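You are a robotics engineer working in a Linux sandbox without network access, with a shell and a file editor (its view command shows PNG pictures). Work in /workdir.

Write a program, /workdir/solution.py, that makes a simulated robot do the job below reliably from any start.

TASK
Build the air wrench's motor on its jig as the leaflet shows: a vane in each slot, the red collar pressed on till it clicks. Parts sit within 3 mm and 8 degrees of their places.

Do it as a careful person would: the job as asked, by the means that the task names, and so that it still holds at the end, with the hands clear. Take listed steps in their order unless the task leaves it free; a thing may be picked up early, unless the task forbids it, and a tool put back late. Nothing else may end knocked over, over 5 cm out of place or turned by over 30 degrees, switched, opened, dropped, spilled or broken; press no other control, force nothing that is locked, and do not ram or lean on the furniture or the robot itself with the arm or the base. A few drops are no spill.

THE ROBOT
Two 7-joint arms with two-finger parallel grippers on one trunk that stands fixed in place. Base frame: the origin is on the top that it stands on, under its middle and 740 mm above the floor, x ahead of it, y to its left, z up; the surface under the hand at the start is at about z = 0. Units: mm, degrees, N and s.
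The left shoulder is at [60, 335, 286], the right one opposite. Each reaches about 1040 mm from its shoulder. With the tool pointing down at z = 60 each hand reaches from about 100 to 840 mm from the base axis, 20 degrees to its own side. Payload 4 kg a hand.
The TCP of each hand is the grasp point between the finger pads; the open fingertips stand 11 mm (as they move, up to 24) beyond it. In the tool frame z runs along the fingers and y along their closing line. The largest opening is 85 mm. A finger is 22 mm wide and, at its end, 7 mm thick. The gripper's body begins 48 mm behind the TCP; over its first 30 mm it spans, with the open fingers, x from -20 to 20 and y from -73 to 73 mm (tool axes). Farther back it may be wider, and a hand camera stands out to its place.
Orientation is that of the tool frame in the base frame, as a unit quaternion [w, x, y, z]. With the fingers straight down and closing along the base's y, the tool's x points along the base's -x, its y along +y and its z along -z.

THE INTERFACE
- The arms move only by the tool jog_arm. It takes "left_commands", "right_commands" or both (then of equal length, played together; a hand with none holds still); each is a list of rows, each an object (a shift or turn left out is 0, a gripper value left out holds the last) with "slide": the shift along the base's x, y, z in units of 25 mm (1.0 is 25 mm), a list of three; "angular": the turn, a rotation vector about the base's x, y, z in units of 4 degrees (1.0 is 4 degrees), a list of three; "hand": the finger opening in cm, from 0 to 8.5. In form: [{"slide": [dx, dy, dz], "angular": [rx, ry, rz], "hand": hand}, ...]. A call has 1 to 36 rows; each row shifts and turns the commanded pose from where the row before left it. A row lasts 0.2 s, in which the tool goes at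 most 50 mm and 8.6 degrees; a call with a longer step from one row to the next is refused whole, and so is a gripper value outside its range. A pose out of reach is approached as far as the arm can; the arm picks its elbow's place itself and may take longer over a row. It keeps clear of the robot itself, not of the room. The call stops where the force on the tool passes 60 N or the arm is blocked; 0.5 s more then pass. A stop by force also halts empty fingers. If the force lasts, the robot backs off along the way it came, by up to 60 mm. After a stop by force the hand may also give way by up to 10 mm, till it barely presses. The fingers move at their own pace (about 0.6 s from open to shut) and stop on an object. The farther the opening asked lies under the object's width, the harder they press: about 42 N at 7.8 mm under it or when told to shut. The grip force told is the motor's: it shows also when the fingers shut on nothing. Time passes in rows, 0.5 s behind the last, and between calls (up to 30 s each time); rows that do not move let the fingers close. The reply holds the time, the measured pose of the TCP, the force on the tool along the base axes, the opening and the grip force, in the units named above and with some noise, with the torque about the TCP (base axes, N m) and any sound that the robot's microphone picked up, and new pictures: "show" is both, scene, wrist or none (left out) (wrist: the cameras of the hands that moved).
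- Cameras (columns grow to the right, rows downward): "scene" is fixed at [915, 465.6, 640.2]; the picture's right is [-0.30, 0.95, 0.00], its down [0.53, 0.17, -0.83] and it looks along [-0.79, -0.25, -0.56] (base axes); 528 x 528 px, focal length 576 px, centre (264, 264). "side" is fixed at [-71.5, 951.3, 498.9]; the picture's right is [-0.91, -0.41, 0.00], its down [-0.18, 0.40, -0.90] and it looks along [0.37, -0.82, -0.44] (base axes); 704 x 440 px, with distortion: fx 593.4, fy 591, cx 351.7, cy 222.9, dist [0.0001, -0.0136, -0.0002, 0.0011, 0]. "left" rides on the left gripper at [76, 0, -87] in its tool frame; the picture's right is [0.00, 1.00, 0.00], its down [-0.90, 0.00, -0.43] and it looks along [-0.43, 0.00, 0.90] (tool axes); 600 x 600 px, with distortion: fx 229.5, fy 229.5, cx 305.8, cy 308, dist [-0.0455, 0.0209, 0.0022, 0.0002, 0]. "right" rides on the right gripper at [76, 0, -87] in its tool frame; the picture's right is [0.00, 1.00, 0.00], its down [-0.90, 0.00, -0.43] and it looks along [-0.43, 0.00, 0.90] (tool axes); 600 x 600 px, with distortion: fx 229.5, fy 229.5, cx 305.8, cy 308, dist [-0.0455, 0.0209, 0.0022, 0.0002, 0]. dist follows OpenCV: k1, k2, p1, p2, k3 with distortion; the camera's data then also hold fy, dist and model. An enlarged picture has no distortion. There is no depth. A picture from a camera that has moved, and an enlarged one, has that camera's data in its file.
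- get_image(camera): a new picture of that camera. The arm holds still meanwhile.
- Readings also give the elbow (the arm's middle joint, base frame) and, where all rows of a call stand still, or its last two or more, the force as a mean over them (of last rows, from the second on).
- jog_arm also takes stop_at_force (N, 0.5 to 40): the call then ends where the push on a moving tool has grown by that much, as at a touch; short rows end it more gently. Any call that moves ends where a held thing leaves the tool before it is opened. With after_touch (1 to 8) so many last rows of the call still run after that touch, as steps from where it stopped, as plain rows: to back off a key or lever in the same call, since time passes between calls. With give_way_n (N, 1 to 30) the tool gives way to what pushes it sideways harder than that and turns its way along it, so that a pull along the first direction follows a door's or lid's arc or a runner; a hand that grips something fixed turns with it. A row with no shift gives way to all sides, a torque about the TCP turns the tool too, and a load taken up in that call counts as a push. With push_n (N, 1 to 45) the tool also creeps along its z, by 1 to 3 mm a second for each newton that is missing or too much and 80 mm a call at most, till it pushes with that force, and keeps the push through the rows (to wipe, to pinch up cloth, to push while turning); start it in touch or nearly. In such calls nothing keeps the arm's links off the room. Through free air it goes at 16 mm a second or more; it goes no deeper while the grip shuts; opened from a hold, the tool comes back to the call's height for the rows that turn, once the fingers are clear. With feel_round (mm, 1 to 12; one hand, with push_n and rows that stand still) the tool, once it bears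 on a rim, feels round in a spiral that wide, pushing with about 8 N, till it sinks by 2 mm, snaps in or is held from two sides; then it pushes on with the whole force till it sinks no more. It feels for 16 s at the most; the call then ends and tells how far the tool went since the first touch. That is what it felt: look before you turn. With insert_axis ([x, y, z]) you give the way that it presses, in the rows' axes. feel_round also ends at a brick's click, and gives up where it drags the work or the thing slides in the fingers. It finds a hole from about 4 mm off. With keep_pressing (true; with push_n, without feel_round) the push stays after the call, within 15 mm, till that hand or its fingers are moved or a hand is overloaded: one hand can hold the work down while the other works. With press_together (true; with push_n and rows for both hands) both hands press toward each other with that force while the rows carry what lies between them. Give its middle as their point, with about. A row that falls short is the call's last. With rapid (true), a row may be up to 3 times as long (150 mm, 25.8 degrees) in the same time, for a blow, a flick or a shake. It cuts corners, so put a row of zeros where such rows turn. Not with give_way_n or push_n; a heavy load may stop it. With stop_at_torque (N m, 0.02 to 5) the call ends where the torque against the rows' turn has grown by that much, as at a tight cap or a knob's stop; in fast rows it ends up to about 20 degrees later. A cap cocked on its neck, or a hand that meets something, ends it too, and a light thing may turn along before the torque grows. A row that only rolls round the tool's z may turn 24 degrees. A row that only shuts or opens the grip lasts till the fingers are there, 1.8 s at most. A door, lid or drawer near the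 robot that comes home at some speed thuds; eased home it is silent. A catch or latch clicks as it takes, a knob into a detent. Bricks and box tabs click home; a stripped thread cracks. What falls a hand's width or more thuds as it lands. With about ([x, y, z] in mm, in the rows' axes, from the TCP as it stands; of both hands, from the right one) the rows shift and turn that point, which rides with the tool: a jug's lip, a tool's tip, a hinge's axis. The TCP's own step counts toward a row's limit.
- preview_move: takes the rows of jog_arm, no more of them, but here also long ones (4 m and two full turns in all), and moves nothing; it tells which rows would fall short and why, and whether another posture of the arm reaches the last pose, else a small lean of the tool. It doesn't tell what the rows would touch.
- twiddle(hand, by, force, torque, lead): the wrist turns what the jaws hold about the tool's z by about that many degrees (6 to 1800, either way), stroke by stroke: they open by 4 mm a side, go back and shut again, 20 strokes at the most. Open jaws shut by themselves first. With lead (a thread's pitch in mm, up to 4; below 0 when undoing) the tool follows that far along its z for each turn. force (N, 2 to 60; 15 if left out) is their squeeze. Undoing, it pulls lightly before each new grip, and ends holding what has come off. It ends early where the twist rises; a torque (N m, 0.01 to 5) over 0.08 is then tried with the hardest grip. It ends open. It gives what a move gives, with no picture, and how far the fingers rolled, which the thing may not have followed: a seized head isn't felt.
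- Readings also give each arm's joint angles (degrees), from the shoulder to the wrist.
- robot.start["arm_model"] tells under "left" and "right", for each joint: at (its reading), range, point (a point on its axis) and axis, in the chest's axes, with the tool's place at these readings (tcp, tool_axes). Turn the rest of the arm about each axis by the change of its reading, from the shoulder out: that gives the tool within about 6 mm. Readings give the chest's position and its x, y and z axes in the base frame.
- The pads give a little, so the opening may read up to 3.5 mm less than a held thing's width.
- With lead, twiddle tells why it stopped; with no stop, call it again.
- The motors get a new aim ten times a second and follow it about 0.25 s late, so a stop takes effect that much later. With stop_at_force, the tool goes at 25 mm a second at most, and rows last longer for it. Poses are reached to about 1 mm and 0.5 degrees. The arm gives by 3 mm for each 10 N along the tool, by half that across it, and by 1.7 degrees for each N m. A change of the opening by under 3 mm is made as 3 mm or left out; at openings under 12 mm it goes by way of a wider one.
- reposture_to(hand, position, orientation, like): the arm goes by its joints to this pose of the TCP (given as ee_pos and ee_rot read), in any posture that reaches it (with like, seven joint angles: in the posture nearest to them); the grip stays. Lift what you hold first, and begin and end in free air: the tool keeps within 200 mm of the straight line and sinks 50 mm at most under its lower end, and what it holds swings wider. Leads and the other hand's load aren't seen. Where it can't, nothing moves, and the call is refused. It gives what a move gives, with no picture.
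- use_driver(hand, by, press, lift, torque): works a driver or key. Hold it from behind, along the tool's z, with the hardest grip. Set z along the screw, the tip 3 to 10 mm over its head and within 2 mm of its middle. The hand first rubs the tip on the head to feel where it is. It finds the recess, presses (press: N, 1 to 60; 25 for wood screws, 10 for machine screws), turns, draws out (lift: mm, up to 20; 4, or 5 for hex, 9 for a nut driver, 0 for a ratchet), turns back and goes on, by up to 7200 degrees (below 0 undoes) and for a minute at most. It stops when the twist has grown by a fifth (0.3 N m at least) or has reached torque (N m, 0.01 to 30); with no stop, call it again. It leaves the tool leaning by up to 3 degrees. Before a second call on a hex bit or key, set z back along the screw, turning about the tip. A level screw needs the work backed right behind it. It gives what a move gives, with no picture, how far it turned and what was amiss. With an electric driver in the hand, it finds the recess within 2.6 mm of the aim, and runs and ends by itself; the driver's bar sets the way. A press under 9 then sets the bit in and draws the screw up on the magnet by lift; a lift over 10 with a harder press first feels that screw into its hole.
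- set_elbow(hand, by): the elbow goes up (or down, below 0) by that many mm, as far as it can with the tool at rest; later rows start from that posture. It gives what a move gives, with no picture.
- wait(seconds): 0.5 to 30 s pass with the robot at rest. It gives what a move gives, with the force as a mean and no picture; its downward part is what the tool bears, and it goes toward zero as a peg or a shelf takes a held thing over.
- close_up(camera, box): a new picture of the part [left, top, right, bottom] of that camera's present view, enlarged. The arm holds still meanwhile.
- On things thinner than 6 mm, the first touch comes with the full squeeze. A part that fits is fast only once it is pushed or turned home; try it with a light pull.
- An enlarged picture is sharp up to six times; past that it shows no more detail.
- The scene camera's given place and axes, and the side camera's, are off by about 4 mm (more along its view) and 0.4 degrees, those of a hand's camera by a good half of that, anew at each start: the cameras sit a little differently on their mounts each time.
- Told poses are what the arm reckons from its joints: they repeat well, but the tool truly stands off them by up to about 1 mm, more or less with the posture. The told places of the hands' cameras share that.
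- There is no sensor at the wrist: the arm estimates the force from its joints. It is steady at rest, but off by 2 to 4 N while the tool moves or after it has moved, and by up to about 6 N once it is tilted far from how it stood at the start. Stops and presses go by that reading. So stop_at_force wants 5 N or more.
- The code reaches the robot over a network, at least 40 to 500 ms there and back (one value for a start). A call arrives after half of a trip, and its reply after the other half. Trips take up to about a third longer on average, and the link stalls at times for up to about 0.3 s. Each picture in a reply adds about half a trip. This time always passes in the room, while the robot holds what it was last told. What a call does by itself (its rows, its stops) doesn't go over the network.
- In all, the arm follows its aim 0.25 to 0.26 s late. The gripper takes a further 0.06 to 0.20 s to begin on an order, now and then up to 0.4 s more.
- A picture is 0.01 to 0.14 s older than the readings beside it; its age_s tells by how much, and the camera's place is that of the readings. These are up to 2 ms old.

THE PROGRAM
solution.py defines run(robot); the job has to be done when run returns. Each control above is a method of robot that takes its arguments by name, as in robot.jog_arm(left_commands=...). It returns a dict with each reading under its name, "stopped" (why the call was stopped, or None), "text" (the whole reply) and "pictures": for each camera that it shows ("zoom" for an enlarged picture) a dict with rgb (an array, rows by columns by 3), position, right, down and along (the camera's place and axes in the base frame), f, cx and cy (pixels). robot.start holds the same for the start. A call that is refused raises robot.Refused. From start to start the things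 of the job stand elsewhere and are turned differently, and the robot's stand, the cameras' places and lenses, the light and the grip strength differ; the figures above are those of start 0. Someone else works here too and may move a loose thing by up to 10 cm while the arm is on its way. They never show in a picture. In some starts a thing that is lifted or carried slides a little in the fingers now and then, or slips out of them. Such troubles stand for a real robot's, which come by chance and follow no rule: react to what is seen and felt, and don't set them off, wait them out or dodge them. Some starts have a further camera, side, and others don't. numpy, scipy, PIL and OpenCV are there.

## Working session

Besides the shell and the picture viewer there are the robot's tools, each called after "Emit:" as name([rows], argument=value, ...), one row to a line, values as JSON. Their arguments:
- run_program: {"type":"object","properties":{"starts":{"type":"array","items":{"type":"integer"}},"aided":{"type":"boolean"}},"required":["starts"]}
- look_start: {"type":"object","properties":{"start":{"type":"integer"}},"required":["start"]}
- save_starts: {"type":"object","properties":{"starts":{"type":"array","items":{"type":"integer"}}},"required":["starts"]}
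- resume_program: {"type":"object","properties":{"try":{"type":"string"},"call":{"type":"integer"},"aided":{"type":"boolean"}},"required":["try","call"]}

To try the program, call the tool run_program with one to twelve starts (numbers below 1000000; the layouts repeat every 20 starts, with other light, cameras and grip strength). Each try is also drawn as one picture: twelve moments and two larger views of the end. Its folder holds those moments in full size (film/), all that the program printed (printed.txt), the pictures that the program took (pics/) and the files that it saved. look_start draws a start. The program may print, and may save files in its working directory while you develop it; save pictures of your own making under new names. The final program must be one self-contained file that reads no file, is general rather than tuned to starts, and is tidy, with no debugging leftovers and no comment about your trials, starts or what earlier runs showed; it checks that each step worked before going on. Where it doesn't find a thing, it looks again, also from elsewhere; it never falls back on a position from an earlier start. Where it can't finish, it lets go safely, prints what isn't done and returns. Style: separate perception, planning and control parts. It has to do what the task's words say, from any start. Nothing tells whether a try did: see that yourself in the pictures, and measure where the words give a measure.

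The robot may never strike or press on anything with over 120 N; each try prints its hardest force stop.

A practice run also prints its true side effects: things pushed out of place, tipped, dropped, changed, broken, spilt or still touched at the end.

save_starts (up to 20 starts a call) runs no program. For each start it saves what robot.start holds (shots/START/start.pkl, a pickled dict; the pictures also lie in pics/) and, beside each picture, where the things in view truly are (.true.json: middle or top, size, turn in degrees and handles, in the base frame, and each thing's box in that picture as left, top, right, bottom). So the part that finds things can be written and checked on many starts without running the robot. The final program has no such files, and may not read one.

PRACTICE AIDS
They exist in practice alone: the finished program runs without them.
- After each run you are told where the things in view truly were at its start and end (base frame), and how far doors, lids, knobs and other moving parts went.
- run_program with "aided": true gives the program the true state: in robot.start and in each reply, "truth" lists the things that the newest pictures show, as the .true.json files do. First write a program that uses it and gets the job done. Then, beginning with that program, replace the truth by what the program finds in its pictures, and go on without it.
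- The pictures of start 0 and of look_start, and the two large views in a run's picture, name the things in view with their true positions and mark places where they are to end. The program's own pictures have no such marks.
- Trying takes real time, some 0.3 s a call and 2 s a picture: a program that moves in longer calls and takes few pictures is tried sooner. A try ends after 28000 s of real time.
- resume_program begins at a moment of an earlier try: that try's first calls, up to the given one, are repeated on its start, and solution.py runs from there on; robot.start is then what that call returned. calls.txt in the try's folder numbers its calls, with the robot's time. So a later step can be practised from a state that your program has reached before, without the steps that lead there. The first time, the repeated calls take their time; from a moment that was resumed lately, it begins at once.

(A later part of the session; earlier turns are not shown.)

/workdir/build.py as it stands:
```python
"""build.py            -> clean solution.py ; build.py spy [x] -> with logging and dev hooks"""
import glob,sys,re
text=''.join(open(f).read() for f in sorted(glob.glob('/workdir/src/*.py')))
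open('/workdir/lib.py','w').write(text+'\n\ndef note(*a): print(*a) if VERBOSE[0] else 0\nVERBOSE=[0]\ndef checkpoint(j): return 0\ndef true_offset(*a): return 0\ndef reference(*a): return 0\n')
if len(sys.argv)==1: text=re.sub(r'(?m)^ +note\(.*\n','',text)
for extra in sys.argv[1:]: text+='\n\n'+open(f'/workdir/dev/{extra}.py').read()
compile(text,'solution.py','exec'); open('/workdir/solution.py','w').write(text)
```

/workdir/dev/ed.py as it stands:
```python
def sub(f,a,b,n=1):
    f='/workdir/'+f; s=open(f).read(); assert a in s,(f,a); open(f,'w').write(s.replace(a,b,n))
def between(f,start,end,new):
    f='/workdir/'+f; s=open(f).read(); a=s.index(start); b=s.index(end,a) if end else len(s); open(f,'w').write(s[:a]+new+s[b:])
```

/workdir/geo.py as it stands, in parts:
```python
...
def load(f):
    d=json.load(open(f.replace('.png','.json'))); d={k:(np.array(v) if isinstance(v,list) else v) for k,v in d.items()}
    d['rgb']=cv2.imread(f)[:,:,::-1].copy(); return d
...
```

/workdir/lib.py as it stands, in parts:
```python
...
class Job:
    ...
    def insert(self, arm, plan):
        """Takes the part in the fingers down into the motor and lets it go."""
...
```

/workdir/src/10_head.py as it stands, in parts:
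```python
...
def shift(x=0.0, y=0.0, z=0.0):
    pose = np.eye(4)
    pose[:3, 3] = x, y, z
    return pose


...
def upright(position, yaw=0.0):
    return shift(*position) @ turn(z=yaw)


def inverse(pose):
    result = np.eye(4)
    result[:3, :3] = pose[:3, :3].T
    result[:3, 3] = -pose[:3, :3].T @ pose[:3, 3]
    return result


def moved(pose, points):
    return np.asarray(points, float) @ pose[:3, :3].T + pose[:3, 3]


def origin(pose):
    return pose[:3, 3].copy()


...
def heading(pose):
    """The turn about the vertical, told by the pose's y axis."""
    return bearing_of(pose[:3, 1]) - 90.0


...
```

```bash
cd /workdir && cat src/31_plans.py
```

```text
# ======================================================================================
# Planning: reach, grasps and routes
# ======================================================================================

TRAVEL_HEIGHT = 128.0    # all that stands on the bench is lower, but for the leaflet
HOVER = 14.0             # from a part's top to the fingertips, for the last look at it
APPROACH_GAPS = (14.0, 6.0)    # how much wider than a part the fingers come down around it
RELEASE_GAP = 9.0
VANE_LEAN = 2.5
VANE_CREEP = 0.022    # mm for each degree that the rotor turns


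def pointing_down(position, yaw, lean=0.0):
    """A tool pose; the camera is on the side opposite to yaw, and leaning lowers it."""
    return upright(position, yaw) @ turn(y=180 - lean)


def raised(pose, by):
    return shift(z=by) @ pose


def wrist_of(tool):
    return tool[:3, 3] - WRIST_BEHIND * tool[:3, 2]


class Reach:
    """What one arm can reach with its elbow up."""
    UPPER_ARM, FOREARM = 420.8, 314.4
    NEAREST, FARTHEST = 254.0, 722.0    # from the shoulder to the wrist

    def __init__(self, shoulder):
        self.shoulder = np.asarray(shoulder, float)
        # The arm keeps this far from the trunk's pole and from the other arm's base.
        self.columns = ((np.zeros(2), 105.0), (self.shoulder[:2] * [1, -1], 140.0))

    def azimuth(self, tool):
        return bearing_of(wrist_of(tool) - self.shoulder)

    def roll(self, tool):
        """The tool's turn against the arm; the last joint can't take it through 0."""
        return (heading(tool) - self.azimuth(tool)) % 360

    def _slopes(self, tool):
        """How steeply the upper arm and the forearm rise, in radians."""
        to_wrist = wrist_of(tool) - self.shoulder
        span, upper, fore = length(to_wrist), self.UPPER_ARM, self.FOREARM
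        cosines = np.array([upper ** 2 + span ** 2 - fore ** 2, fore ** 2 + span ** 2 - upper ** 2]) / [upper, fore]
        return np.arcsin(to_wrist[2] / span) + np.arccos(np.clip(cosines / (2 * span), -1, 1)) * [1, -1]

    def elbow_height(self, tool):
        return self.shoulder[2] + self.UPPER_ARM * np.sin(self._slopes(tool)[0])

    def joints(self, tool):
        """About the joint angles of the plain posture for this pose."""
        upper, fore = np.degrees(self._slopes(tool))
        sense = -np.sign(self.shoulder[1])
        return [sense * self.azimuth(tool), 90 - upper, 0, upper - fore, 0, 90 + fore, sense * (self.roll(tool) - 180)]

    def strain(self, tool):
        """How awkward the pose is: 0 at ease, infinite out of reach."""
        to_wrist = wrist_of(tool) - self.shoulder
        span, roll, azimuth = length(to_wrist), abs(self.roll(tool) - 180), bearing_of(to_wrist)
        lean = 180 - tilt_of(tool)
        if not self.NEAREST < span < self.FARTHEST or roll > 158 or abs(azimuth) > 140 or length(to_wrist[:2]) < 150 or lean > 72:
            return np.inf
        spare = np.inf
        for column, room in self.columns:
            offset = column - self.shoulder[:2]
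            share = np.clip(offset @ to_wrist[:2] / (to_wrist[:2] @ to_wrist[:2]), 0, 1)
            spare = min(spare, length(offset - share * to_wrist[:2]) - room)
        slope = self._slopes(tool)[1]
        forearm = np.cos(slope) * direction(azimuth) + [0, 0, np.sin(slope)]
        flex = np.degrees(np.arccos(np.clip(forearm @ tool[:3, 2], -1, 1)))
        if flex > 110 or spare < 0:
            return np.inf
        excess = [(340 - span) / 55, (span - 620) / 70, (roll - 105) / 35, (abs(azimuth) - 85) / 35, (flex - 95) / 12,
                  (25 - spare) / 12, (lean - 35) / 15]
        return float(np.sum(np.maximum(excess, 0) ** 2))


@dataclass
class Grasp:
    pose: np.ndarray    # the part's pose; a reversible part has two
    held: np.ndarray    # its pose in the tool frame
    width: float
    dislike: float = 0.0

    @cached_property
    def tool(self):
        return self.pose @ inverse(self.held)


def upright_grasps(kind, pose):
    for spin in range(0, 360, 180 if kind is VANE else 15):
        # With its hole on the closing line, a part can't swing in the fingers if it misses the dowel.
        swing = 5 * abs(direction(spin)[0]) if kind.period == 360 else 0.0
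        for lean in (0, 10, -10, 20, -20, 30, -30):
            # A leaning hand takes a flat part with the low corners of its fingers.
            corner = 6.0 * np.sign(lean) if kind.flat else 0.0
            for offset in {VANE: (8.0, -8.0), BRONZE: (corner,) if lean else (4.0, -4.0)}.get(kind, (corner,)):
                height = kind.tips + FINGER_HALF_WIDTH * abs(np.sin(np.radians(lean)))
                tool = turn(z=spin) @ pointing_down([offset, 0, height], 0, lean) @ shift(z=-tip_reach(kind.width))
                yield Grasp(pose, inverse(tool), kind.width, swing + 4 * (lean != 0) + abs(lean) / 5 + (lean / 15) ** 2)


def fallen_grasps(kind, pose):
    """The fingers come down on either side of the part's axis. They lean along it, so that they
    can stand it up by leaning the other way. A slim part they may also turn as they shut."""
    slim, level = kind in (DOWEL, VANE), abs(pose[2, 2]) > 0.995
    width = kind.width if kind is VANE and abs(pose[2, 1]) < abs(pose[2, 0]) else 2 * max(kind.bulk)[0]
    ways = (pose, kind.turned_over(pose))[:1 + kind.reversible]
    attitudes = [(0, lean) for lean in (0, 10, -10, 25, -25, 35, -35, 45, -45, 55, -55, -65)]
    attitudes += [(skew, lean) for skew in (22, -22) for lean in (0, 12, -12, -25) if slim]
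    for way, share, (skew, lean) in product(ways, (0.8, 0.65, 0.5, 0.92) if slim else (0.5,), attitudes):
        point = moved(way, [0, 0, share * kind.height])
        way = shift(*point) @ turn(z=skew) @ shift(*-point) @ way
        deepest = min(5.0 if slim or kind.flat else 9.0, point[2] - 0.8)
        for spin, sink in product(range(0, 360, 30 if level else 180), {deepest, min(deepest, 1.6), min(deepest, 0.7)}):
            # The pads' lowest corner goes below the axis.
            corner = pointing_down(point - [0, 0, sink], bearing_of(way[:3, 2]) + spin, lean)
            tool = corner @ shift(x=-FINGER_HALF_WIDTH * np.sign(lean), z=-tip_reach(width))
            yield Grasp(way, inverse(tool) @ way, width, deepest - sink + abs(skew) / 3 + 40 * (share - 0.72) ** 2 + 3 * (share > 0.9))
    if kind in (VANE, CYLINDER) and abs(tilt_of(pose) - 90) < 20:
        # Where there is no room beside the part, its ends will do to move it.
        x, y, z = kind.middle(pose)
        tips = [x, y, max(z - 9, part_shape(kind).at(pose).bottom + 0.8)]
        for spin, aside in product((90, 270), (0, 9, -9, 12, -12)):
            tool = pointing_down(tips, bearing_of(pose[:3, 2]) + spin) @ shift(x=aside, z=-tip_reach(kind.height))
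            yield Grasp(pose, inverse(tool) @ pose, kind.height, 3 + (aside / 7) ** 2)


def hover_over(kind, grasp, opening):
    """The tool pose straight above the grasp from which the part is last looked at."""
    top = part_shape(kind).at(grasp.pose).points[:, 2].max()
    return raised(grasp.tool, top + HOVER - hand_shape(opening).at(grasp.tool).bottom)


def crowding(tool, openings, things, least=1.2):
    """How tight it is for the hand: 0 in the open, infinite with less than the least gap."""
    hands = [hand_shape(opening).at(tool) for opening in openings]
    if min(hand.bottom for hand in hands) < min(least, 0.5) or WRIST_SHAPE.at(tool).bottom < 6:
        return np.inf
    gaps = np.min([hand.gaps(things) for hand in hands], axis=0)
    return np.inf if gaps.min() < least else float(np.sum(4 * np.exp(-gaps[gaps < 20] / 4)))


def effort(reach, tool):
    """The strain of the pose and of the way up from it."""
    return max(reach.strain(tool), reach.strain(raised(tool, 70)))


def seat_goals(bench, part):
    """The poses in which a part may be let go into the motor, with how little they are liked."""
    kind = part.kind
    # The fingers can't follow a vane into its slot or the bearing into its recess; beside the
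    # dowel they have to stay higher still. These parts slide down the rest of the way.
    lifts = {VANE: (6.8, 8, 9.3, 12, 15.5, 20.5, 25, 27.5, 30, 32), BEARING: (7.5, 9, 11)}.get(kind, (0.0, 2.5))
    return [((2 if kind is VANE else 5) * (lift - lifts[0]), raised(bench.seat(part) @ turn(z=spin), lift))
            for lift in lifts for spin in np.arange(0, 360, kind.period or 15)]


def free_spots(bench, part, reaches, count=3):
    """Places on the bench with room around them, with how little they are liked."""
    things, spots, chosen = bench.things(without=part), [], []
    for x in range(-160, 161, 40):
        for y in range(-280, 281, 40):
            spot = bench.jig @ shift(x, y)
            room = post(35, 0, 60).at(spot).gaps(things, far=60).min()
            ease = min(reach.strain(pointing_down([*origin(spot)[:2], 40], reach.azimuth(spot) + 180)) for reach in reaches.values())
            if room > 20 and ease < 1:
                spots.append(((60 - room) / 8 + np.hypot(x, y) / 200 + apart(spot, part.pose) / 200 + 3 * ease, spot))
    for dislike, spot in sorted(spots, key=lambda each: each[0]):
        if len(chosen) < count and all(apart(spot, other) > 70 for _, other in chosen):
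            chosen.append((dislike, spot))
    return chosen


def resting_goals(kind, pose, closing, spots):
    """Poses in which a part may be put down to be taken anew, with how little they are liked.

    The part is turned about the closing line of the fingers: best till it is upright, else till it will tip
    upright by itself, else onto its side, else not at all. An upright one is turned as it will be built in.
    """
    axis, tilt = pose[:3, 2], tilt_of(pose)
    signed = np.degrees(np.arctan2(np.cross([0, 0, 1], axis) @ closing, axis[2]))
    tipping = [end for end in (20, 45, 68) if end < max(tilt - 15, 50)] if kind.flat else [15] * (kind is CYLINDER)
    ends = [(0.0, 0.0)] * (kind is not DOWEL) + [(8 + end / 6, end * sense) for end in tipping for sense in (1, -1)]
    if tilt > (120 if kind.flat else 3) or kind is DOWEL:
        ends += [(28.0, 90.0), (28.0, -90.0)]
    if tilt > 120 and kind.period == 360:
        ends += [(50.0, 180.0)]
    for dislike, end in ends if abs(axis @ closing) < 0.7 else [(25.0, signed)]:
        turned = turn(*((end - signed) * closing)) @ pose
        turned = upright([0, 0, 0], -heading(turned)) @ shift(*-kind.middle(turned)) @ turned
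        turned = raised(turned, -part_shape(kind).at(turned).bottom)
        for spot_dislike, spot in spots:
            for spin in range(-180, 180, 30):
                askew = abs(spin) / 15 if kind.period == 360 and tilt < 3 else 0.0
                yield dislike + spot_dislike + askew, spot @ turn(z=spin) @ turned


@dataclass
class Transfer:
    """One way to take a part and bring it to a goal."""
    cost: float
    side: str
    grasp: Grasp
    opening: float      # of the fingers as they come down
    goal: np.ndarray    # the part's pose where it is let go

    @property
    def place(self):
        return self.goal @ inverse(self.grasp.held)


class Planner:
    """Finds the best way to take a part and to let it go again."""

    def __init__(self, bench, part, reaches, busy_side, shunned):
        """shunned lists the tool poses that have proved bad, each with its arm's side."""
        self.bench, self.part, self.reaches, self.busy_side, self.shunned = bench, part, reaches, busy_side, shunned
        self.things, self._crowdings = bench.things(without=part), {}

    def _effort(self, side, tool):
        if any(side == other and apart(tool, bad) < 40 and angle_between(tool, bad) < 22 for other, bad in self.shunned):
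            return np.inf
        return effort(self.reaches[side], tool)

    def _crowding(self, tool, openings, least):
        key = (np.round(tool, 1) + 0.0).tobytes(), openings, least
        if key not in self._crowdings:
            self._crowdings[key] = crowding(tool, openings, self.things, least)
        return self._crowdings[key]

    def _blindness(self, tool, goal):
        """How badly the camera sees what the part has to meet: best from high up, and a slot from outside."""
        kind, lowered = self.part.kind, np.degrees(np.arcsin(np.clip(-tool[2, 0], 0, 1)))
        behind = kind is VANE and tool[:2, 0] @ (origin(goal) - origin(self.bench.jig))[:2] < 0
        return np.inf if lowered > 18 and kind is not DOWEL else lowered / 4 + 3 * behind

    def _starts(self):
        """Transfers without a goal: the ways to take the part, best first."""
        part, starts = self.part, []
        for grasp in (fallen_grasps if part.fallen else upright_grasps)(part.kind, part.pose):
            costs = {side: self._effort(side, grasp.tool) + grasp.dislike + 2.0 * (side != self.busy_side) for side in self.reaches}
            for gap in APPROACH_GAPS if min(costs.values()) < np.inf else ():
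                tight = self._crowding(grasp.tool, (grasp.width, grasp.width + gap), 0.3 if part.fallen else 1.2)
                if tight < np.inf:
                    starts += [Transfer(cost + tight + APPROACH_GAPS[0] - gap, side, grasp, grasp.width + gap, None)
                               for side, cost in costs.items() if cost < np.inf]
                    break
        return sorted(starts, key=lambda start: start.cost)

    def _best(self, starts, goals_for, in_hand, sighted=False):
        """The best transfer that begins in one of these ways, or None."""
        best, bound = None, np.inf
        for start in starts:
            reach, grasp = self.reaches[start.side], start.grasp
            for dislike, goal in sorted(goals_for(grasp), key=lambda each: each[0]) if start.cost < bound else ():
                if start.cost + dislike >= bound:
                    break
                place = goal @ inverse(grasp.held)
                cost = (start.cost + dislike + self._effort(start.side, place) + (self._blindness(place, goal) if sighted else 0)
                        + abs(reach.roll(place) - reach.roll(grasp.tool)) / (60 if in_hand else 200))
                if cost < bound:
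                    cost += self._crowding(place, (grasp.width, grasp.width + RELEASE_GAP), -0.5 if in_hand else 1.2)
                if cost < bound:
                    best, bound = Transfer(cost, start.side, grasp, start.opening, goal), cost
        return best

    def _to_motor(self, starts, in_hand):
        goals = seat_goals(self.bench, self.part)
        return self._best(starts, lambda grasp: goals, in_hand, sighted=True)

    def _to_bench(self, starts, in_hand):
        spots = free_spots(self.bench, self.part, self.reaches)
        return self._best(starts, lambda grasp: resting_goals(self.part.kind, grasp.pose, grasp.tool[:3, 1], spots), in_hand)

    def from_bench(self):
        """The best way to take the part; if possible it leads straight into the motor."""
        starts = self._starts()
        direct = not self.part.fallen or self.part.kind is DOWEL    # the dowel can't be stood up on the bench
        return (self._to_motor(starts, False) if direct else None) or self._to_bench(starts, False)

    def from_hand(self, grasp, to_motor):
        """The best way on for a part that is in the fingers of the busy arm."""
        starts = [Transfer(0.0, self.busy_side, grasp, grasp.width, None)]
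        return self._to_motor(starts, True) if to_motor else self._to_bench(starts, True)

    def shove(self):
        """The best push of a fallen part into the open with shut fingers: the arm's side and two tool poses, or None."""
        part, found = self.part, []
        shape, middle = part_shape(part.kind).at(part.pose), part.kind.middle(part.pose)
        tightest = min(shape.gaps(self.things).min(), 0.0) - 1.5
        for spin, far, aside, flank in product(range(0, 360, 45), (30, 70, 110), (0, 10, -10), (90, -90)):
            bearing = bearing_of(part.pose[:3, 2]) + spin
            way = direction(bearing)
            behind = middle + (((shape.points - middle) @ way).min() - 16) * way
            start = pointing_down([*behind[:2], shape.bottom + 1 + tip_reach(0)], bearing + flank) @ shift(x=aside)
            steps = [shift(*(each * way)) for each in np.linspace(0, far, far // 15 + 1)]
            tight = max(self._crowding(step @ start, (0,), 0.3) for step in steps)
            if tight < np.inf and all(shape.at(step).gaps(self.things).min() > tightest for step in steps):
                room = np.minimum(joined(self.things).distances(shape.at(steps[-1]).points), 20).mean()
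                found += [(tight / 2 + far / 25 - room + max(self._effort(side, start), effort(reach, steps[-1] @ start)),
                           side, start, steps[-1] @ start) for side, reach in self.reaches.items()]
        best = min(found, key=lambda each: each[0], default=(np.inf,))
        return best[1:] if best[0] < np.inf else None


# What each kind of part has to meet on its way in.
MARKS = {DOWEL: ("jig",), BRONZE: ("jig", DOWEL), ROTOR: ("plate",), CYLINDER: ("plate", ROTOR, DOWEL), VANE: (ROTOR,),
         ALLOY: ("shaft", DOWEL), BEARING: ("shaft",), COLLAR: ("shaft",)}


def lookouts(bench, reach, kind, goal, held):
    """Tool poses from which the camera sees, past the part in the fingers, what it has to meet; the best first."""
    built = max([JIG_RIM] + [part.kind.top for part in bench.parts if part.built])
    above, body = raised(goal, built + 9 - goal[2, 3]) @ inverse(held), hand_shape(kind.width) + part_shape(kind).at(held)

    def cost(tool):
        hidden = max(outline_of(mark).hidden(moved(tool, CAMERA_PLACE), bench.mark(mark)[1], [body.at(tool)]).mean() for mark in MARKS[kind])
        tight = body.at(tool).gaps(bench.surroundings()).min() < 3
        return reach.strain(tool) + 60 * max(0.0, hidden - 0.6) + 100 * tight

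    backs = np.array([1.0, 1.25, 0.7, 0.3]) * (62 if kind.width > 40 else 40)
    tools = [shift(*(back * direction(heading(above) + aside))) @ above for aside in (0, 40, -40) for back in backs]
    return [tools[number] for number in np.argsort([cost(tool) + np.sqrt(2 * number) for number, tool in enumerate(tools)])]


def gates(bench, part, goal, marks):
    """The narrow places on the way in, each as the pose in which the part's underside passes it.

    marks holds the poses of what the part has to meet, as they were just measured.
    """
    def at(pose, z, yaw=heading(goal)):
        return upright([*origin(pose)[:2], z], yaw)

    def over_dowel(yaw):
        return at(marks[DOWEL], DOWEL.top, yaw) @ shift(x=-PIN_OFFSET)

    kind = part.kind
    shoulder = ROTOR.seat + ROTOR_SHOULDER
    if kind is DOWEL:
        return [at(marks["jig"] @ shift(x=PIN_OFFSET), JIG_FLOOR)]
    if kind is BRONZE:
        return [over_dowel(heading(goal)), at(marks["jig"], JIG_RIM)]
    if kind is ROTOR:
        return [at(marks["plate"], BRONZE.top)]
    if kind is CYLINDER:
        # The bore is off centre: on the dowel's side it only just clears the rotor.
        return [over_dowel(heading(goal)), at(marks[ROTOR], shoulder) @ shift(x=0.7), at(marks["plate"], BRONZE.top)]
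    if kind is VANE:
        wanted = heading(bench.jig) + part.angle
        slot = wrapped(heading(marks[ROTOR]) - wanted, ROTOR.period)
        room, lean = (0.0, 0.0) if abs(part.angle) < 60 else (0.3, VANE_LEAN)
        # Once it is in, the vane takes the rotor round to where the leaflet has it. Where the bore leaves room,
        # it leans out a little: when it lands it then rocks against the slot's bottom, not away from it.
        return [at(marks[ROTOR], z, wanted + off) @ shift(x=VANE_RADIUS + room) @ turn(y=out) @ turn(z=heading(goal) - wanted)
                for off, z, out in ((slot, shoulder, 0.0), (0.0, shoulder - 14, lean))]
    if kind is ALLOY:
        # Once it is on, the plate sets the dowel upright.
        yaw = bearing_of(origin(marks[DOWEL]) - origin(marks["shaft"]))
        between = blend(at(marks["shaft"], DOWEL.top, yaw), over_dowel(yaw), 0.5)
        return [at(blend(at(marks["shaft"], 0, yaw), between, 0.5), ROTOR.top, yaw), between, at(marks["shaft"], ALLOY.seat + 2)]
    return [at(marks["shaft"], ROTOR.top)]


def bedding_turn(vanes):
    """The turn of the rotor that leaves the vanes well enough in; vanes tells for each slot angle how far one stands out.

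    The bore pushes them in on the dowel's side, but elsewhere they work outward as the rotor turns.
    """
    def standing_out(angle, out, by):
        course = [out]
        for turned in range(5, abs(by) + 1, 5):
            room = 0.5 - BORE_OFFSET * (1 - direction(angle + np.sign(by) * turned)[0])
            course.append(min(course[-1] + 5 * VANE_CREEP, room))
        return course[-1] if max(course) < 5.8 or not by else np.inf    # any farther, and it would leave its slot

    def cost(by):
        worst = max(standing_out(angle, out, by) for angle, out in vanes.items())
        return max(worst, 2.2) + 0.3 * bool(by) + 0.002 * abs(by)

    return min(range(-180, 181, ROTOR.period), key=cost)


def mouth_of(kind):
    """The height at which a push fit's underside meets its hole or its shaft."""
    return JIG_FLOOR if kind is DOWEL else ROTOR.top


def pressing_pose(bench, part, opening, reach, present):
    """The tool pose whose fingertips rest on the part's top once it is home, turned little from the present one."""
    top, dowel = origin(bench.seat(part) @ shift(z=part.kind.height)), part_shape(DOWEL).at(bench.seat(bench.part(DOWEL)))

    def cost(tool):
        tight = 0.0 if part.kind is DOWEL else crowding(tool, (opening,), [dowel])
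        return effort(reach, tool) + tight + abs(reach.roll(tool) - reach.roll(present)) / 100

    return min((pointing_down(top + [0, 0, tip_reach(opening)], heading(present) + spin) for spin in range(0, 360, 15)), key=cost)


def viewpoints(target, height, reaches, things, yaws=range(0, 360, 30)):
    """Tool poses at this height whose camera looks steeply down at the target, as (cost, side, pose), best first."""
    found = []
    for yaw in yaws:
        for ahead in (30, 30 + 0.3 * height, 30 - 0.3 * height):
            tool = pointing_down([*target[:2], height], yaw) @ shift(x=-ahead)
            if hand_shape(85).at(tool).gaps(things, far=40).min() > 30:
                found += [(reach.strain(tool) + abs(ahead - 30) / 40 + abs(reach.roll(tool) - 180) / 500, side, tool)
                          for side, reach in reaches.items()]
    return sorted((each for each in found if each[0] < np.inf), key=lambda each: each[0])


def vantage(target, azimuth, reach, things, roll):
    """A tool pose whose camera looks down at the target at a slant, from this side. None if there is none.

    Of the possible ones it is the nearest to the given roll.
    """
    eye = (target + 125 * direction(azimuth))[:2]
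    tools = [pointing_down([*eye, target[2] + 150], azimuth + yaw) @ shift(x=-CAMERA_BEHIND) for yaw in range(60, 301, 30)]
    costs = [reach.strain(tool) + abs(reach.roll(tool) - roll) / 60 for tool in tools]
    return next((tools[k] for k in np.argsort(costs) if costs[k] < np.inf and hand_shape(85).at(tools[k]).gaps(things).min() > 12), None)


def blend(start, goal, share, sweep=0.0):
    """The pose a share of the way to the goal; sweep is the turn about the vertical on that way."""
    rest = rotation_vector(turn(z=-sweep) @ goal @ inverse(start))
    pose = turn(z=share * sweep) @ turn(*(share * rest)) @ start
    pose[:3, 3] = origin(start) + share * (origin(goal) - origin(start))
    return pose


def straight(start, goal, step, sweep=0.0):
    """Poses on the straight way to the goal, at most step apart."""
    count = int(np.ceil(max(apart(start, goal) / step, max(abs(sweep), angle_between(start, goal)) / 8.0, 1) - 1e-6))
    return [blend(start, goal, (k + 1) / count, sweep) for k in range(count)]


def route(reach, start, roll, goal, body, things, loaded):
    """A free way for the tool as two lists of poses: up and across, then down. None if there is none.

    roll is the tool's present turn against the arm, and body the shape of the hand with its load.
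    """
    step = 20.0 if loaded else 35.0

    def level(tool, height):
        return raised(tool, max(0.0, height - body.at(tool).bottom))

    def roomier(tool):
        """The pose a little to the side that is farthest from all things."""
        aside = [tool] + [shift(*(60 * direction(angle))) @ tool for angle in range(0, 360, 45)]
        return max(aside, key=lambda each: body.at(each).gaps(things, far=60).min() - min(reach.strain(each), 99))

    def across(first, second, bow):
        """The wrist swings round the shoulder, the more so the greater the bow."""
        swing = reach.azimuth(second) - reach.azimuth(first)
        radii = [length((wrist_of(tool) - reach.shoulder)[:2]) for tool in (first, second)]
        count = int(max(apart(first, second), np.radians(abs(swing)) * max(radii)) / step) + 1
        sweep = swing + reach.roll(second) - roll - wrapped(reach.roll(first) - reach.roll(start))
        count = max(count, len(straight(first, second, step, sweep)))
        poses = []
        for share in np.arange(1, count + 1) / count:
            tool = blend(first, second, share, sweep)
            to_wrist = wrist_of(tool) - reach.shoulder
            bowed = (1 - bow) * length(to_wrist[:2]) + bow * np.interp(share, (0, 1), radii)
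            needed = np.sqrt(max((reach.NEAREST + 8) ** 2 - to_wrist[2] ** 2, 150.0 ** 2))
            out = max(bowed, min(needed, *radii)) * direction(reach.azimuth(first) + share * swing)
            poses.append(shift(*(out - to_wrist)[:2]) @ tool)
        return poses

    def ways(up, over):
        bows = (1.0, 0.5, 0.0, -0.7)
        yield from ([up] + across(up, over, bow) for bow in bows)
        first, second = roomier(up), roomier(over)
        yield from ([up] + straight(up, first, step) + across(first, second, bow) + straight(second, over, step) for bow in bows)

    def gap(tool):
        return body.at(tool).gaps(things).min()

    def lowest(tool):
        """How low the tool can go from here and still pass well above what is below."""
        while body.at(tool).bottom > 33 and reach.strain(raised(tool, -8)) < np.inf and gap(raised(tool, -8)) > 13:
            tool = raised(tool, -8)
        return tool[2, 3]

    def low(poses):
        """The same way, taken low so that a load can't fall far."""
        heights = [lowest(tool) for tool in poses]
        heights[0], heights[-1] = max(heights[0], start[2, 3]), max(heights[-1], goal[2, 3])
        return [raised(tool, max(heights[max(k - 1, 0):k + 2]) - tool[2, 3]) for k, tool in enumerate(poses)]

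    for height in TRAVEL_HEIGHT + np.array([0, 60, 130, 310]):
        up, over = level(start, height), level(goal, height)
        least = max(0.0, min(12.0, gap(up) - 0.5, gap(over) - 0.5))
        for poses in ways(up, over):
            if all(gap(tool) >= least for tool in poses):
                poses = low(poses) if loaded else poses
                rise = straight(start, poses[0], step) + poses[:1] if apart(start, poses[0]) > 1 else []
                return rise + poses[1:], straight(poses[-1], goal, step) if apart(poses[-1], goal) > 1 else []
    return None
```

```bash
cd /workdir && cat src/30_room.py; cat dev/tools.py | head -50; head -c 600 shots/140/pics/000_scene.true.json
```

```text
# ======================================================================================
# Planning: the room that things take
# ======================================================================================

POLE_SHAPE = post(52, 0, 70) + box((-114, 74), (-32, 32), (0, 110)) + post(34, 0, 900)
ARM_BASE_SHAPE = post(58, 0, 360)
LEAFLET_SPAN = (-LEAFLET_WIDTH / 2 - 12, LEAFLET_WIDTH / 2 + 12)
LEAFLET_SHAPE = (box((-12, 60), LEAFLET_SPAN, (0, 340)).at(turn(y=np.degrees(np.arctan2(LEAFLET_DEPTH, LEAFLET_HEIGHT))))
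                 + box((70, LEAFLET_DEPTH + 12), LEAFLET_SPAN, (0, 100)))    # the sheet and its prop
WALL_SHAPE = box((0, 100), (-900, 900), (0, 415))


def bolt_heads(x, y, top, radius):
    return joined([post(radius, 0, top).at(shift(i * x, j * y)) for i in (-1, 1) for j in (-1, 1)])


BOLT_SHAPES = {"jig": bolt_heads(35, 45, 13.2, 4.8), "rack": bolt_heads(16.3, 94.5, 7, 3.2), "stand": bolt_heads(22.1, 56.1, 8.8, 3.4)}
FIXTURE_SHAPES = {
    "jig": box((-44, 44), (-54, 54), (0, 10)) + post(36.2, 0, JIG_RIM),
    "rack": box((-22, 22), (-100, 100), (0, 5)) + box((-12, 12), (-90, 90), (0, RACK_TOP)),
    "stand": box((-28, 28), (-62, 62), (0, 6.5)) + box((-18, 18), (-50, 50), (0, STAND_TOP)),
}


@dataclass(eq=False)
class Part:
    kind: Kind
    angle: float = 0.0          # its turn in the built motor
    pose: np.ndarray = None     # None while it isn't known where it is
    inserted: bool = False      # it has been let go into the motor
    built: bool = False         # it has been found to sit right there

    @property
    def fallen(self):
        return tilt_of(self.pose) > 3


class Bench:
    """What is known about the things on the bench."""

    def __init__(self, shoulders):
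        self.fixtures = {}
        self.parts = ([Part(kind) for kind in (DOWEL, BRONZE)] + [Part(ROTOR, SLOT_ANGLES[0] % ROTOR.period), Part(CYLINDER)]
                      + [Part(VANE, angle) for angle in SLOT_ANGLES] + [Part(kind) for kind in (ALLOY, BEARING, COLLAR)])
        self.robot = [POLE_SHAPE] + [ARM_BASE_SHAPE.at(shift(x, y)) for x, y, _ in shoulders]

    @property
    def jig(self):
        return self.fixtures["jig"]

    def part(self, kind):
        return next(part for part in self.parts if part.kind is kind)

    def seat(self, part):
        """The part's pose in the built motor."""
        out = {DOWEL: PIN_OFFSET, VANE: VANE_RADIUS}.get(part.kind, 0.0)
        return self.jig @ turn(z=part.angle) @ shift(x=out, z=part.kind.seat)

    def mark(self, name):
        """For the jig or a feature of the motor, the part that it belongs to and the pose that it should have."""
        part = None if name == "jig" else self.part({"shaft": ROTOR, "plate": BRONZE}.get(name, name))
        return part, self.jig if part is None else self.seat(part)

    def off_seat(self, part, pose):
        """How far to the side of the part's seat this pose is."""
        return length((origin(pose) - origin(self.seat(part)))[:2])

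    def enter(self, thing, pose):
        """Notes where a thing has been found."""
        if thing not in FIXTURE_SHAPES:
            next(part for part in self.parts if part.kind is thing and part.pose is None).pose = pose
            return
        self.fixtures[thing] = pose
        kind, pockets = {"rack": (VANE, RACK_POCKETS), "stand": (DOWEL, (STAND_POCKET,))}.get(thing, (None, ()))
        poses = sorted((pose @ shift(y=y, z=POCKET_FLOOR) @ turn(z=90) for y in pockets), key=lambda each: apart(each, self.jig))
        for part, pocket in zip([part for part in self.parts if part.kind is kind], poses):
            part.pose = pocket

    def turn_rotor(self, by):
        """Notes that the rotor has taken its vanes round by a whole number of slots."""
        vanes = [part for part in self.parts if part.kind is VANE]
        filled = [wrapped(vane.angle + by) for vane in vanes if vane.inserted]
        for vane, angle in zip(vanes, filled + [angle for angle in SLOT_ANGLES if angle not in filled]):
            vane.angle = angle
            vane.pose = self.seat(vane) if vane.inserted else vane.pose

    def motor(self, without=None):
        """The shapes of the parts that are built in and stick out."""
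        return [part_shape(part.kind).at(self.seat(part)) for part in self.parts
                if part.built and part is not without and part.kind is not VANE]

    def surroundings(self):
        """The shapes of the robot's trunk, the leaflet and the wall behind it."""
        if "leaflet" not in self.fixtures:
            return self.robot
        leaflet = self.fixtures["leaflet"]
        wall = upright(origin(leaflet @ shift(x=LEAFLET_DEPTH)), heading(self.jig))
        return self.robot + [LEAFLET_SHAPE.at(leaflet), WALL_SHAPE.at(wall)]

    def holders(self):
        """The shapes of the jig, the rack and the stand."""
        return [shape.at(self.fixtures[name]) for name, shape in FIXTURE_SHAPES.items() if name in self.fixtures]

    def things(self, without=None):
        """The shapes of all that stands on the bench; those of loose parts with some room to spare."""
        return self.surroundings() + self.holders() + self.motor(without) + [
            part_shape(part.kind, 2.5).at(part.pose) for part in self.parts
            if part is not without and not part.built and part.pose is not None]

    def scenery(self):
        """All the known shapes, each with the colour that it shows; small things come with a seam around them."""
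        seen = [(shape.at(self.fixtures[name] @ shift(z=0.5)), "steel") for name, shape in BOLT_SHAPES.items() if name in self.fixtures]
        seen += [(shape, "dull") for shape in self.holders()]
        seen += [(post(5.5, 0, JIG_RIM + 0.5).at(self.jig @ shift(x=PIN_OFFSET)), "any")]
        seen += [(part_shape(part.kind, 1.5 * (part.kind is VANE)).at(part.pose), part.kind.colour)
                 for part in self.parts if part.pose is not None]
        return seen + [(shape, "any") for shape in self.surroundings()]
import sys,json,glob,time; sys.path.insert(0,'/workdir')
from lib import *
np.set_printoptions(precision=2,suppress=True,linewidth=170)
def pic(f):
    d=json.load(open(f.replace('.png','.json'))); d['rgb']=cv2.imread(f)[:,:,::-1].copy(); return d
def draw(view,outline,pose,im=None,col=(0,255,0)):
    im=view.rgb[:,:,::-1].copy() if im is None else im
    for p in outline.in_picture(view,pose)[0]: cv2.circle(im,tuple(np.round((p-.5)*8).astype(int)),8,col,-1,cv2.LINE_AA,3)
    return im
def sheet(ims,cols,size=400,out='/workdir/v/a.png'):
    ims=[cv2.resize(i,(size,size),interpolation=cv2.INTER_AREA) for i in ims]; ims+=[ims[0]*0]*(-len(ims)%cols)
    cv2.imwrite(out,np.vstack([np.hstack(ims[i:i+cols]) for i in range(0,len(ims),cols)]))
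def truth(s):
    T={}
    for f in glob.glob(f'/workdir/shots/{s%20}/pics/*.true.json'):
        for t in json.load(open(f))['things']: T[t['name']]=t
    d=T['long dowel']; jig=upright([*d['centre'][:2],0],d['yaw']+90)@shift(-70,-150)
    return T,jig
def ortho(v,P,z,half,res=.2):
    gx=np.arange(-half[0],half[0],res)+res/2; gy=np.arange(-half[1],half[1],res)+res/2
    X,Y=np.meshgrid(gx,gy); pts=moved(P,np.dstack([X,Y,X*0+z]))
    return View.sample(v.rgb,v.project(pts))[:,:,::-1].copy()
def shapefit(views,poses,build,p0,names,free=(0,1,5),win=(.9,.5,.35),show=None):
    """joint fit of shape parameters and per-view pose"""
    n=len(p0); k=len(free); x=np.r_[p0,np.zeros(k*len(views))]
    def P(x,i):
        m=np.zeros(6); m[list(free)]=x[n+k*i:n+k*i+k]; return poses[i]@screw(m)
    for w in win:
        E=[]
        for i,v in enumerate(views):
            o=build(*x[:n]); px,nm=o.in_picture(v,P(x,i)); sc=v.pixels_per_mm(moved(P(x,i),o.points[0])); off,wt=edge_offsets(v,px,nm,max(2,w*sc)); E.append((px+off[:,None]*nm,nm,wt,sc))
        def err(x):
            o=build(*x[:n]); return np.concatenate([((v.project(moved(P(x,i),o.points))-e[0])*e[1]).sum(1)*e[2]/e[3]/.08 for i,(v,e) in enumerate(zip(views,E))]+[(x-np.r_[p0,np.zeros(k*len(views))])/2])
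        x=least_squares(err,x,loss='cauchy').x
    print(dict(zip(names.split(),np.round(x[:n],2).tolist()))); o=build(*x[:n])
    for i,v in enumerate(views): print('  ',origin(P(x,i)),round(heading(P(x,i)),1),round(support(v,o,P(x,i),.25),2))
    return [draw(v,o,P(x,i)) for i,v in enumerate(views)]
import pickle
def at_state(run,call,side,picture):
    """view, tool pose, state for a picture taken after this checkpoint"""
    folder=glob.glob(f'/workdir/runs/{run}*')[0]
    st=pickle.load(open(f'{folder}/state_{call:04d}.pkl','rb')); d,load,corr,mat=st['arms'][side]
    v=View(pic(f'{folder}/pics/{picture:03d}_zoom.png'),corr,mat)
    class R: pass
    r=R(); r.start=pickle.load(open(st['start'],'rb')); arm=Arm(r,side)
    return v,v.told@inverse(arm.camera.mount),st
def crop(im,view,point,half,size=600):
    c=view.project(np.array(point)); h=half*view.pixels_per_mm(point); s=size/(2*h)
    return cv2.warpAffine(im,np.array([[s,0,size/2-s*(c[0]-.5)],[0,s,size/2-s*(c[1]-.5)]]),(size,size),flags=cv2.INTER_CUBIC)
def big(view,items,point,half,size=600,gamma=1):
{"time_s": 0.0, "things": [{"name": "long dowel", "centre": [365.0, 410.0, 54.0], "size": [5.0, 5.0, 92.0], "yaw": -90.0, "tilt": 0, "foot_top_z": [8.0, 100.0], "box": [226, 189, 230, 218]}, {"name": "bronze end plate", "centre": [252.0, 486.0, 8.0], "size": [58.0, 58.0, 15.0], "yaw": 124.0, "tilt": 0, "foot_top_z": [0.0, 15.0], "box": [151, 216, 179, 240]}, {"name": "slotted rotor", "centre": [296.0, 549.0, 40.0], "size": [33.0, 33.0, 80.0], "yaw": -134.0, "tilt": 0, "foot_top_z": [0.0, 80.0], "box": [155, 176, 173, 206]}, {"name": "motor cylinder", "centre": [403.0, 177.0, 24.0], "size": [58
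```

```bash
cd /workdir && cat dev/plan_test.py && python3 - <<'E'
import json,glob,pickle,sys
sys.path.insert(0,'dev')
from tools import *
def tr(s):
    T={}
    for f in glob.glob(f'/workdir/shots/{s}/pics/*.true.json'):
        for t in json.load(open(f))['things']: T[t['name']]=t
    d=T['long dowel']; jig=upright([*d['centre'][:2],0],d['yaw']+90)@shift(-70,-150)
    return T,jig
for s in range(20):
    T,j=tr(s); T2,j2=tr(140+s)
    b=moved(inverse(j),T['bronze end plate']['centre']) if 'bronze end plate' in T else None
    b2=moved(inverse(j2),T2['bronze end plate']['centre']) if 'bronze end plate' in T2 else None
    print(s,origin(j)[:2],round(heading(j)),'|',origin(j2)[:2],round(heading(j2)),b,b2)
E
ls shots
```

```text
import sys; sys.path.insert(0,'/workdir/dev')
from tools import *
N={DOWEL:'long dowel',BRONZE:'bronze end plate',ROTOR:'slotted rotor',CYLINDER:'motor cylinder',ALLOY:'alloy end plate',BEARING:'rotor bearing',COLLAR:'snap collar'}
reaches={'left':Reach([60,330,286]),'right':Reach([60,-330,286])}
def bench_of(s):
    T,jig=truth(s); b=Bench([r.shoulder for r in reaches.values()])
    L=T['leaflet']
    b.fixtures=dict(jig=jig,leaflet=upright([*L['centre'][:2],0],L['yaw']+90)@shift(-96.5))
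    b.enter('rack',jig@shift(-45,-195)); b.enter('stand',jig@shift(70,180))
    for p in b.parts:
        if p.kind not in (VANE,DOWEL):
            t=T[N[p.kind]]; p.pose=upright([*t['centre'][:2],0],t['yaw']+90)
            if t['tilt']>45: p.pose=upright([*t['centre'][:2],16.5],t['yaw'])@turn(y=90)@shift(z=-40)
    return b
def text(b,p,t):
    if t is None: return 'NONE'
    body=hand_shape(t.grasp.width)+part_shape(p.kind).at(t.grasp.held); r=reaches[t.side]
    ok=route(r,raised(t.grasp.tool,20),r.roll(t.grasp.tool),raised(t.place,14),body,b.things(p),True)
    return f"{t.side[0]}{t.cost:.0f}"+(f"/l{180-tilt_of(t.grasp.tool):.0f},{180-tilt_of(t.place):.0f}" if tilt_of(t.grasp.tool)<179 else '')+('B' if t.goal[2,3]<13 or tilt_of(t.goal)>3 else '')+(f"t{tilt_of(t.goal):.0f}" if tilt_of(t.goal)>3 else '')+('^' if t.goal[2,3]>70 and p.kind is VANE else '')+('e' if t.grasp.width==p.kind.height else '')+('' if ok else '/NOROUTE')
if __name__=='__main__':
  mode=sys.argv[1]
  for s in map(int,sys.argv[2:]):
    b=bench_of(s); side=None; out=[]; t0=time.time(); rng=np.random.default_rng(s)
    for p in b.parts:
        if mode=='plain':
            t=Planner(b,p,reaches,side,[]).from_bench(); out.append(p.kind.name[:4]+':'+text(b,p,t)); side=t.side if t else side
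        elif p.kind.name.startswith(mode) and p.angle in (0,30):
            home=p.pose
            for k in range(10):
                while True:
                    at=origin(blend(home,b.jig,rng.random()))+rng.normal(size=3)*25
                    pose=upright([*at[:2],0],rng.uniform(0,360))@turn(y=180 if p.kind.flat and k%2 else 90)@turn(z=90*(p.kind is VANE and k%3>0))@shift(z=-p.kind.height/2)
                    p.pose=raised(pose,-part_shape(p.kind).at(pose).bottom)
                    if part_shape(p.kind).at(p.pose).gaps(b.things(p)).min()>0: break
                t=Planner(b,p,reaches,side,[]).from_bench(); out.append(text(b,p,t)+(f'(gap{part_shape(p.kind).at(p.pose).gaps(b.things(p)).min():.0f})' if t is None else ''))
        p.pose=b.seat(p); p.built=True
    print(s,' '.join(out),f'{time.time()-t0:.0f}s',flush=True)
0 [295. 260.] 0 | [295. 260.] 0 [-43. 226.   8.] [-43. 226.   8.]
1 [295. 160.] 0 | [295. 160.] 0 [-137.  -18.    8.] [-137.  -18.    8.]
2 [295. 160.] 0 | [295. 160.] 0 [-164. -170.    8.] [-164. -170.    8.]
3 [245.  10.] 0 | [245.  10.] 0 [124. 326.   8.] [124. 326.   8.]
4 [195. 110.] 0 | [195. 110.] 0 [-56. 105.   8.] [-56. 105.   8.]
5 [245.  10.] 0 | [245.  10.] 0 [ 13. 347.   8.] [ 13. 347.   8.]
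6 [245.  10.] 0 | [245.  10.] 0 [53. 90.  8.] [53. 90.  8.]
7 [295. 160.] 0 | [295. 160.] 0 [-81. 217.   8.] [-81. 217.   8.]
8 [295. 260.] 0 | [295. 260.] 0 [-224.  214.    8.] [-224.  214.    8.]
9 [245.  10.] 0 | [245.  10.] 0 [-123.  -34.    8.] [-123.  -34.    8.]
10 [295. 160.] 0 | [295. 160.] 0 [-116.   91.    8.] [-116.   91.    8.]
11 [295. 160.] 0 | [295. 160.] 0 [-149.  250.    8.] [-149.  250.    8.]
12 [ 307.57 -173.56] 45 | [ 307.57 -173.56] 45 [121.62  58.78   8.  ] [121.62  58.78   8.  ]
13 [295. 160.] 0 | [295. 160.] 0 [-50. 127.   8.] [-50. 127.   8.]
14 [245.  10.] 0 | [245.  10.] 0 [-86. 154.   8.] [-86. 154.   8.]
15 [245.  10.] 0 | [245.  10.] 0 [-132. -129.    8.] [-132. -129.    8.]
16 [245.  10.] 0 | [245.  10.] 0 [-216. -116.    8.] [-216. -116.    8.]
17 [245.  10.] 0 | [245.  10.] 0 [105.  23.   8.] [105.  23.   8.]
18 [295. 160.] 0 | [295. 160.] 0 [-15. 133.   8.] [-15. 133.   8.]
19 [245.  10.] 0 | [245.  10.] 0 [-120.  -21.    8.] [-120.  -21.    8.]
0
1
10
11
12
13
14
140
141
142
143
144
145
146
147
148
149
15
150
151
152
153
154
155
156
157
158
159
16
17
18
19
2
3
4
5
6
7
8
9
```

```bash
cd /workdir && python3 - <<'E'
import sys; sys.path.insert(0,'dev')
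from ed import *
sub('src/31_plans.py','''        excess = [(340 - span) / 55, (span - 620) / 70, (roll - 105) / 35, (abs(azimuth) - 85) / 35, (flex - 95) / 12,
                  (25 - spare) / 12, (lean - 35) / 15]''','''        excess = [(340 - span) / 55, (span - 620) / 70, (roll - 105) / 35, (roll - 140) / 7, (abs(azimuth) - 85) / 35,
                  (flex - 95) / 12, (25 - spare) / 12, (lean - 35) / 15]''')
E
python3 build.py spy && (python3 dev/plan_test.py plain 0 1 2 3 4 5 6 7 8 9 > /tmp/a.txt & python3 dev/plan_test.py plain 10 11 12 13 14 15 16 17 18 19 > /tmp/b.txt; wait; cat /tmp/a.txt /tmp/b.txt)
```

```text
0 dowe:l3 bron:l17 roto:l1 cyli:l4 vane:r14 vane:r13 vane:r12 vane:l16 vane:l48^ vane:l46^ allo:l5 bear:r20/l10,10 coll:r9 8s
1 dowe:l2 bron:r12 roto:r12/l20,20 cyli:r2 vane:r11 vane:r13 vane:r11 vane:l15 vane:l48^ vane:l46^ allo:l4 bear:l4 coll:l22/l30,30 7s
2 dowe:l2 bron:l20/l20,20 roto:r14/l20,20 cyli:r3 vane:r11 vane:r13 vane:r11 vane:l15 vane:l48^ vane:l46^ allo:l4 bear:l4 coll:l6 7s
3 dowe:r2 bron:l12 roto:l0 cyli:r9 vane:r12 vane:l15 vane:l15 vane:l13 vane:l48^ vane:l47^ allo:r8 bear:r4 coll:l23/l30,30 6s
4 dowe:r2 bron:r24/l20,20 roto:r0 cyli:r13/l10,10 vane:r12 vane:r13 vane:r12 vane:l16 vane:l49^ vane:l47^ allo:l5 bear:l4 coll:l7 7s
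5 dowe:r2 bron:l23/l20,20 roto:l0 cyli:r13/l10,10 vane:r12 vane:l15 vane:l15 vane:l13 vane:l48^ vane:l47^ allo:l6 bear:l4 coll:l6 7s
6 dowe:r2 bron:r14 roto:r0 cyli:r4 vane:r12 vane:l15 vane:l15 vane:l13 vane:l48^ vane:l47^ allo:l6 bear:l4 coll:l7 8s
7 dowe:l2 bron:r18/l20,20 roto:r0 cyli:r3 vane:r11 vane:r13 vane:r11 vane:l15 vane:l48^ vane:l46^ allo:l4 bear:r9 coll:r6 7s
8 dowe:l3 bron:l20/l30,30B roto:l1 cyli:l4 vane:r14 vane:r13 vane:r12 vane:l16 vane:l48^ vane:l46^ allo:l5 bear:r19/l10,10 coll:r7 7s
9 dowe:r2 bron:l20/l20,20 roto:l0 cyli:r7 vane:r12 vane:l15 vane:l15 vane:l13 vane:l48^ vane:l47^ allo:l9 bear:l4 coll:l6 8s
10 dowe:l2 bron:r15 roto:l4 cyli:l3 vane:r13 vane:r13 vane:r11 vane:l15 vane:l48^ vane:l46^ allo:l4 bear:l18/l10,10 coll:l6 8s
11 dowe:l2 bron:l21/l30,30B roto:l2 cyli:l3 vane:r13 vane:r13 vane:r11 vane:l15 vane:l48^ vane:l46^ allo:l5 bear:l4 coll:l6 7s
12 dowe:l2 bron:l10 roto:l0 cyli:l5 vane:l15 vane:r16 vane:r12 vane:r13 vane:r47^ vane:r46^ allo:r4 bear:l7 coll:l14/l10,10 8s
13 dowe:l2 bron:r12 roto:r12/l20,20 cyli:r3 vane:r11 vane:r13 vane:r11 vane:l15 vane:l48^ vane:l46^ allo:l5 bear:l4 coll:r10 6s
14 dowe:r2 bron:r10 roto:r10/l10,10 cyli:r2 vane:r12 vane:l15 vane:l15 vane:l13 vane:l48^ vane:l47^ allo:l7 bear:l15/l10,10 coll:r8 7s
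15 dowe:r2 bron:l19/l20,20 roto:r5 cyli:r4 vane:r12 vane:l15 vane:l15 vane:l13 vane:l48^ vane:l47^ allo:l4 bear:l16/l10,10 coll:l8 7s
16 dowe:r2 bron:l27/l30,30B roto:r3 cyli:r4 vane:r12 vane:l15 vane:l15 vane:l13 vane:l48^ vane:l47^ allo:l15/l10,10 bear:l13/l10,10 coll:l7 7s
17 dowe:r2 bron:r10 roto:r2 cyli:r9/l10,10 vane:r12 vane:l15 vane:l15 vane:l13 vane:l48^ vane:l47^ allo:r25/l30,30 bear:r5 coll:r7 7s
18 dowe:l2 bron:r12 roto:l9/l45,45B cyli:r18/l20,20 vane:r11 vane:r13 vane:r11 vane:l15 vane:l48^ vane:l46^ allo:r13/l10,10 bear:r4 coll:r6 8s
19 dowe:r2 bron:r20/l20,20 roto:r0 cyli:r19/l20,20 vane:r12 vane:l15 vane:l15 vane:l13 vane:l48^ vane:l47^ allo:l4 bear:l4 coll:l15/l10,10 8s
```

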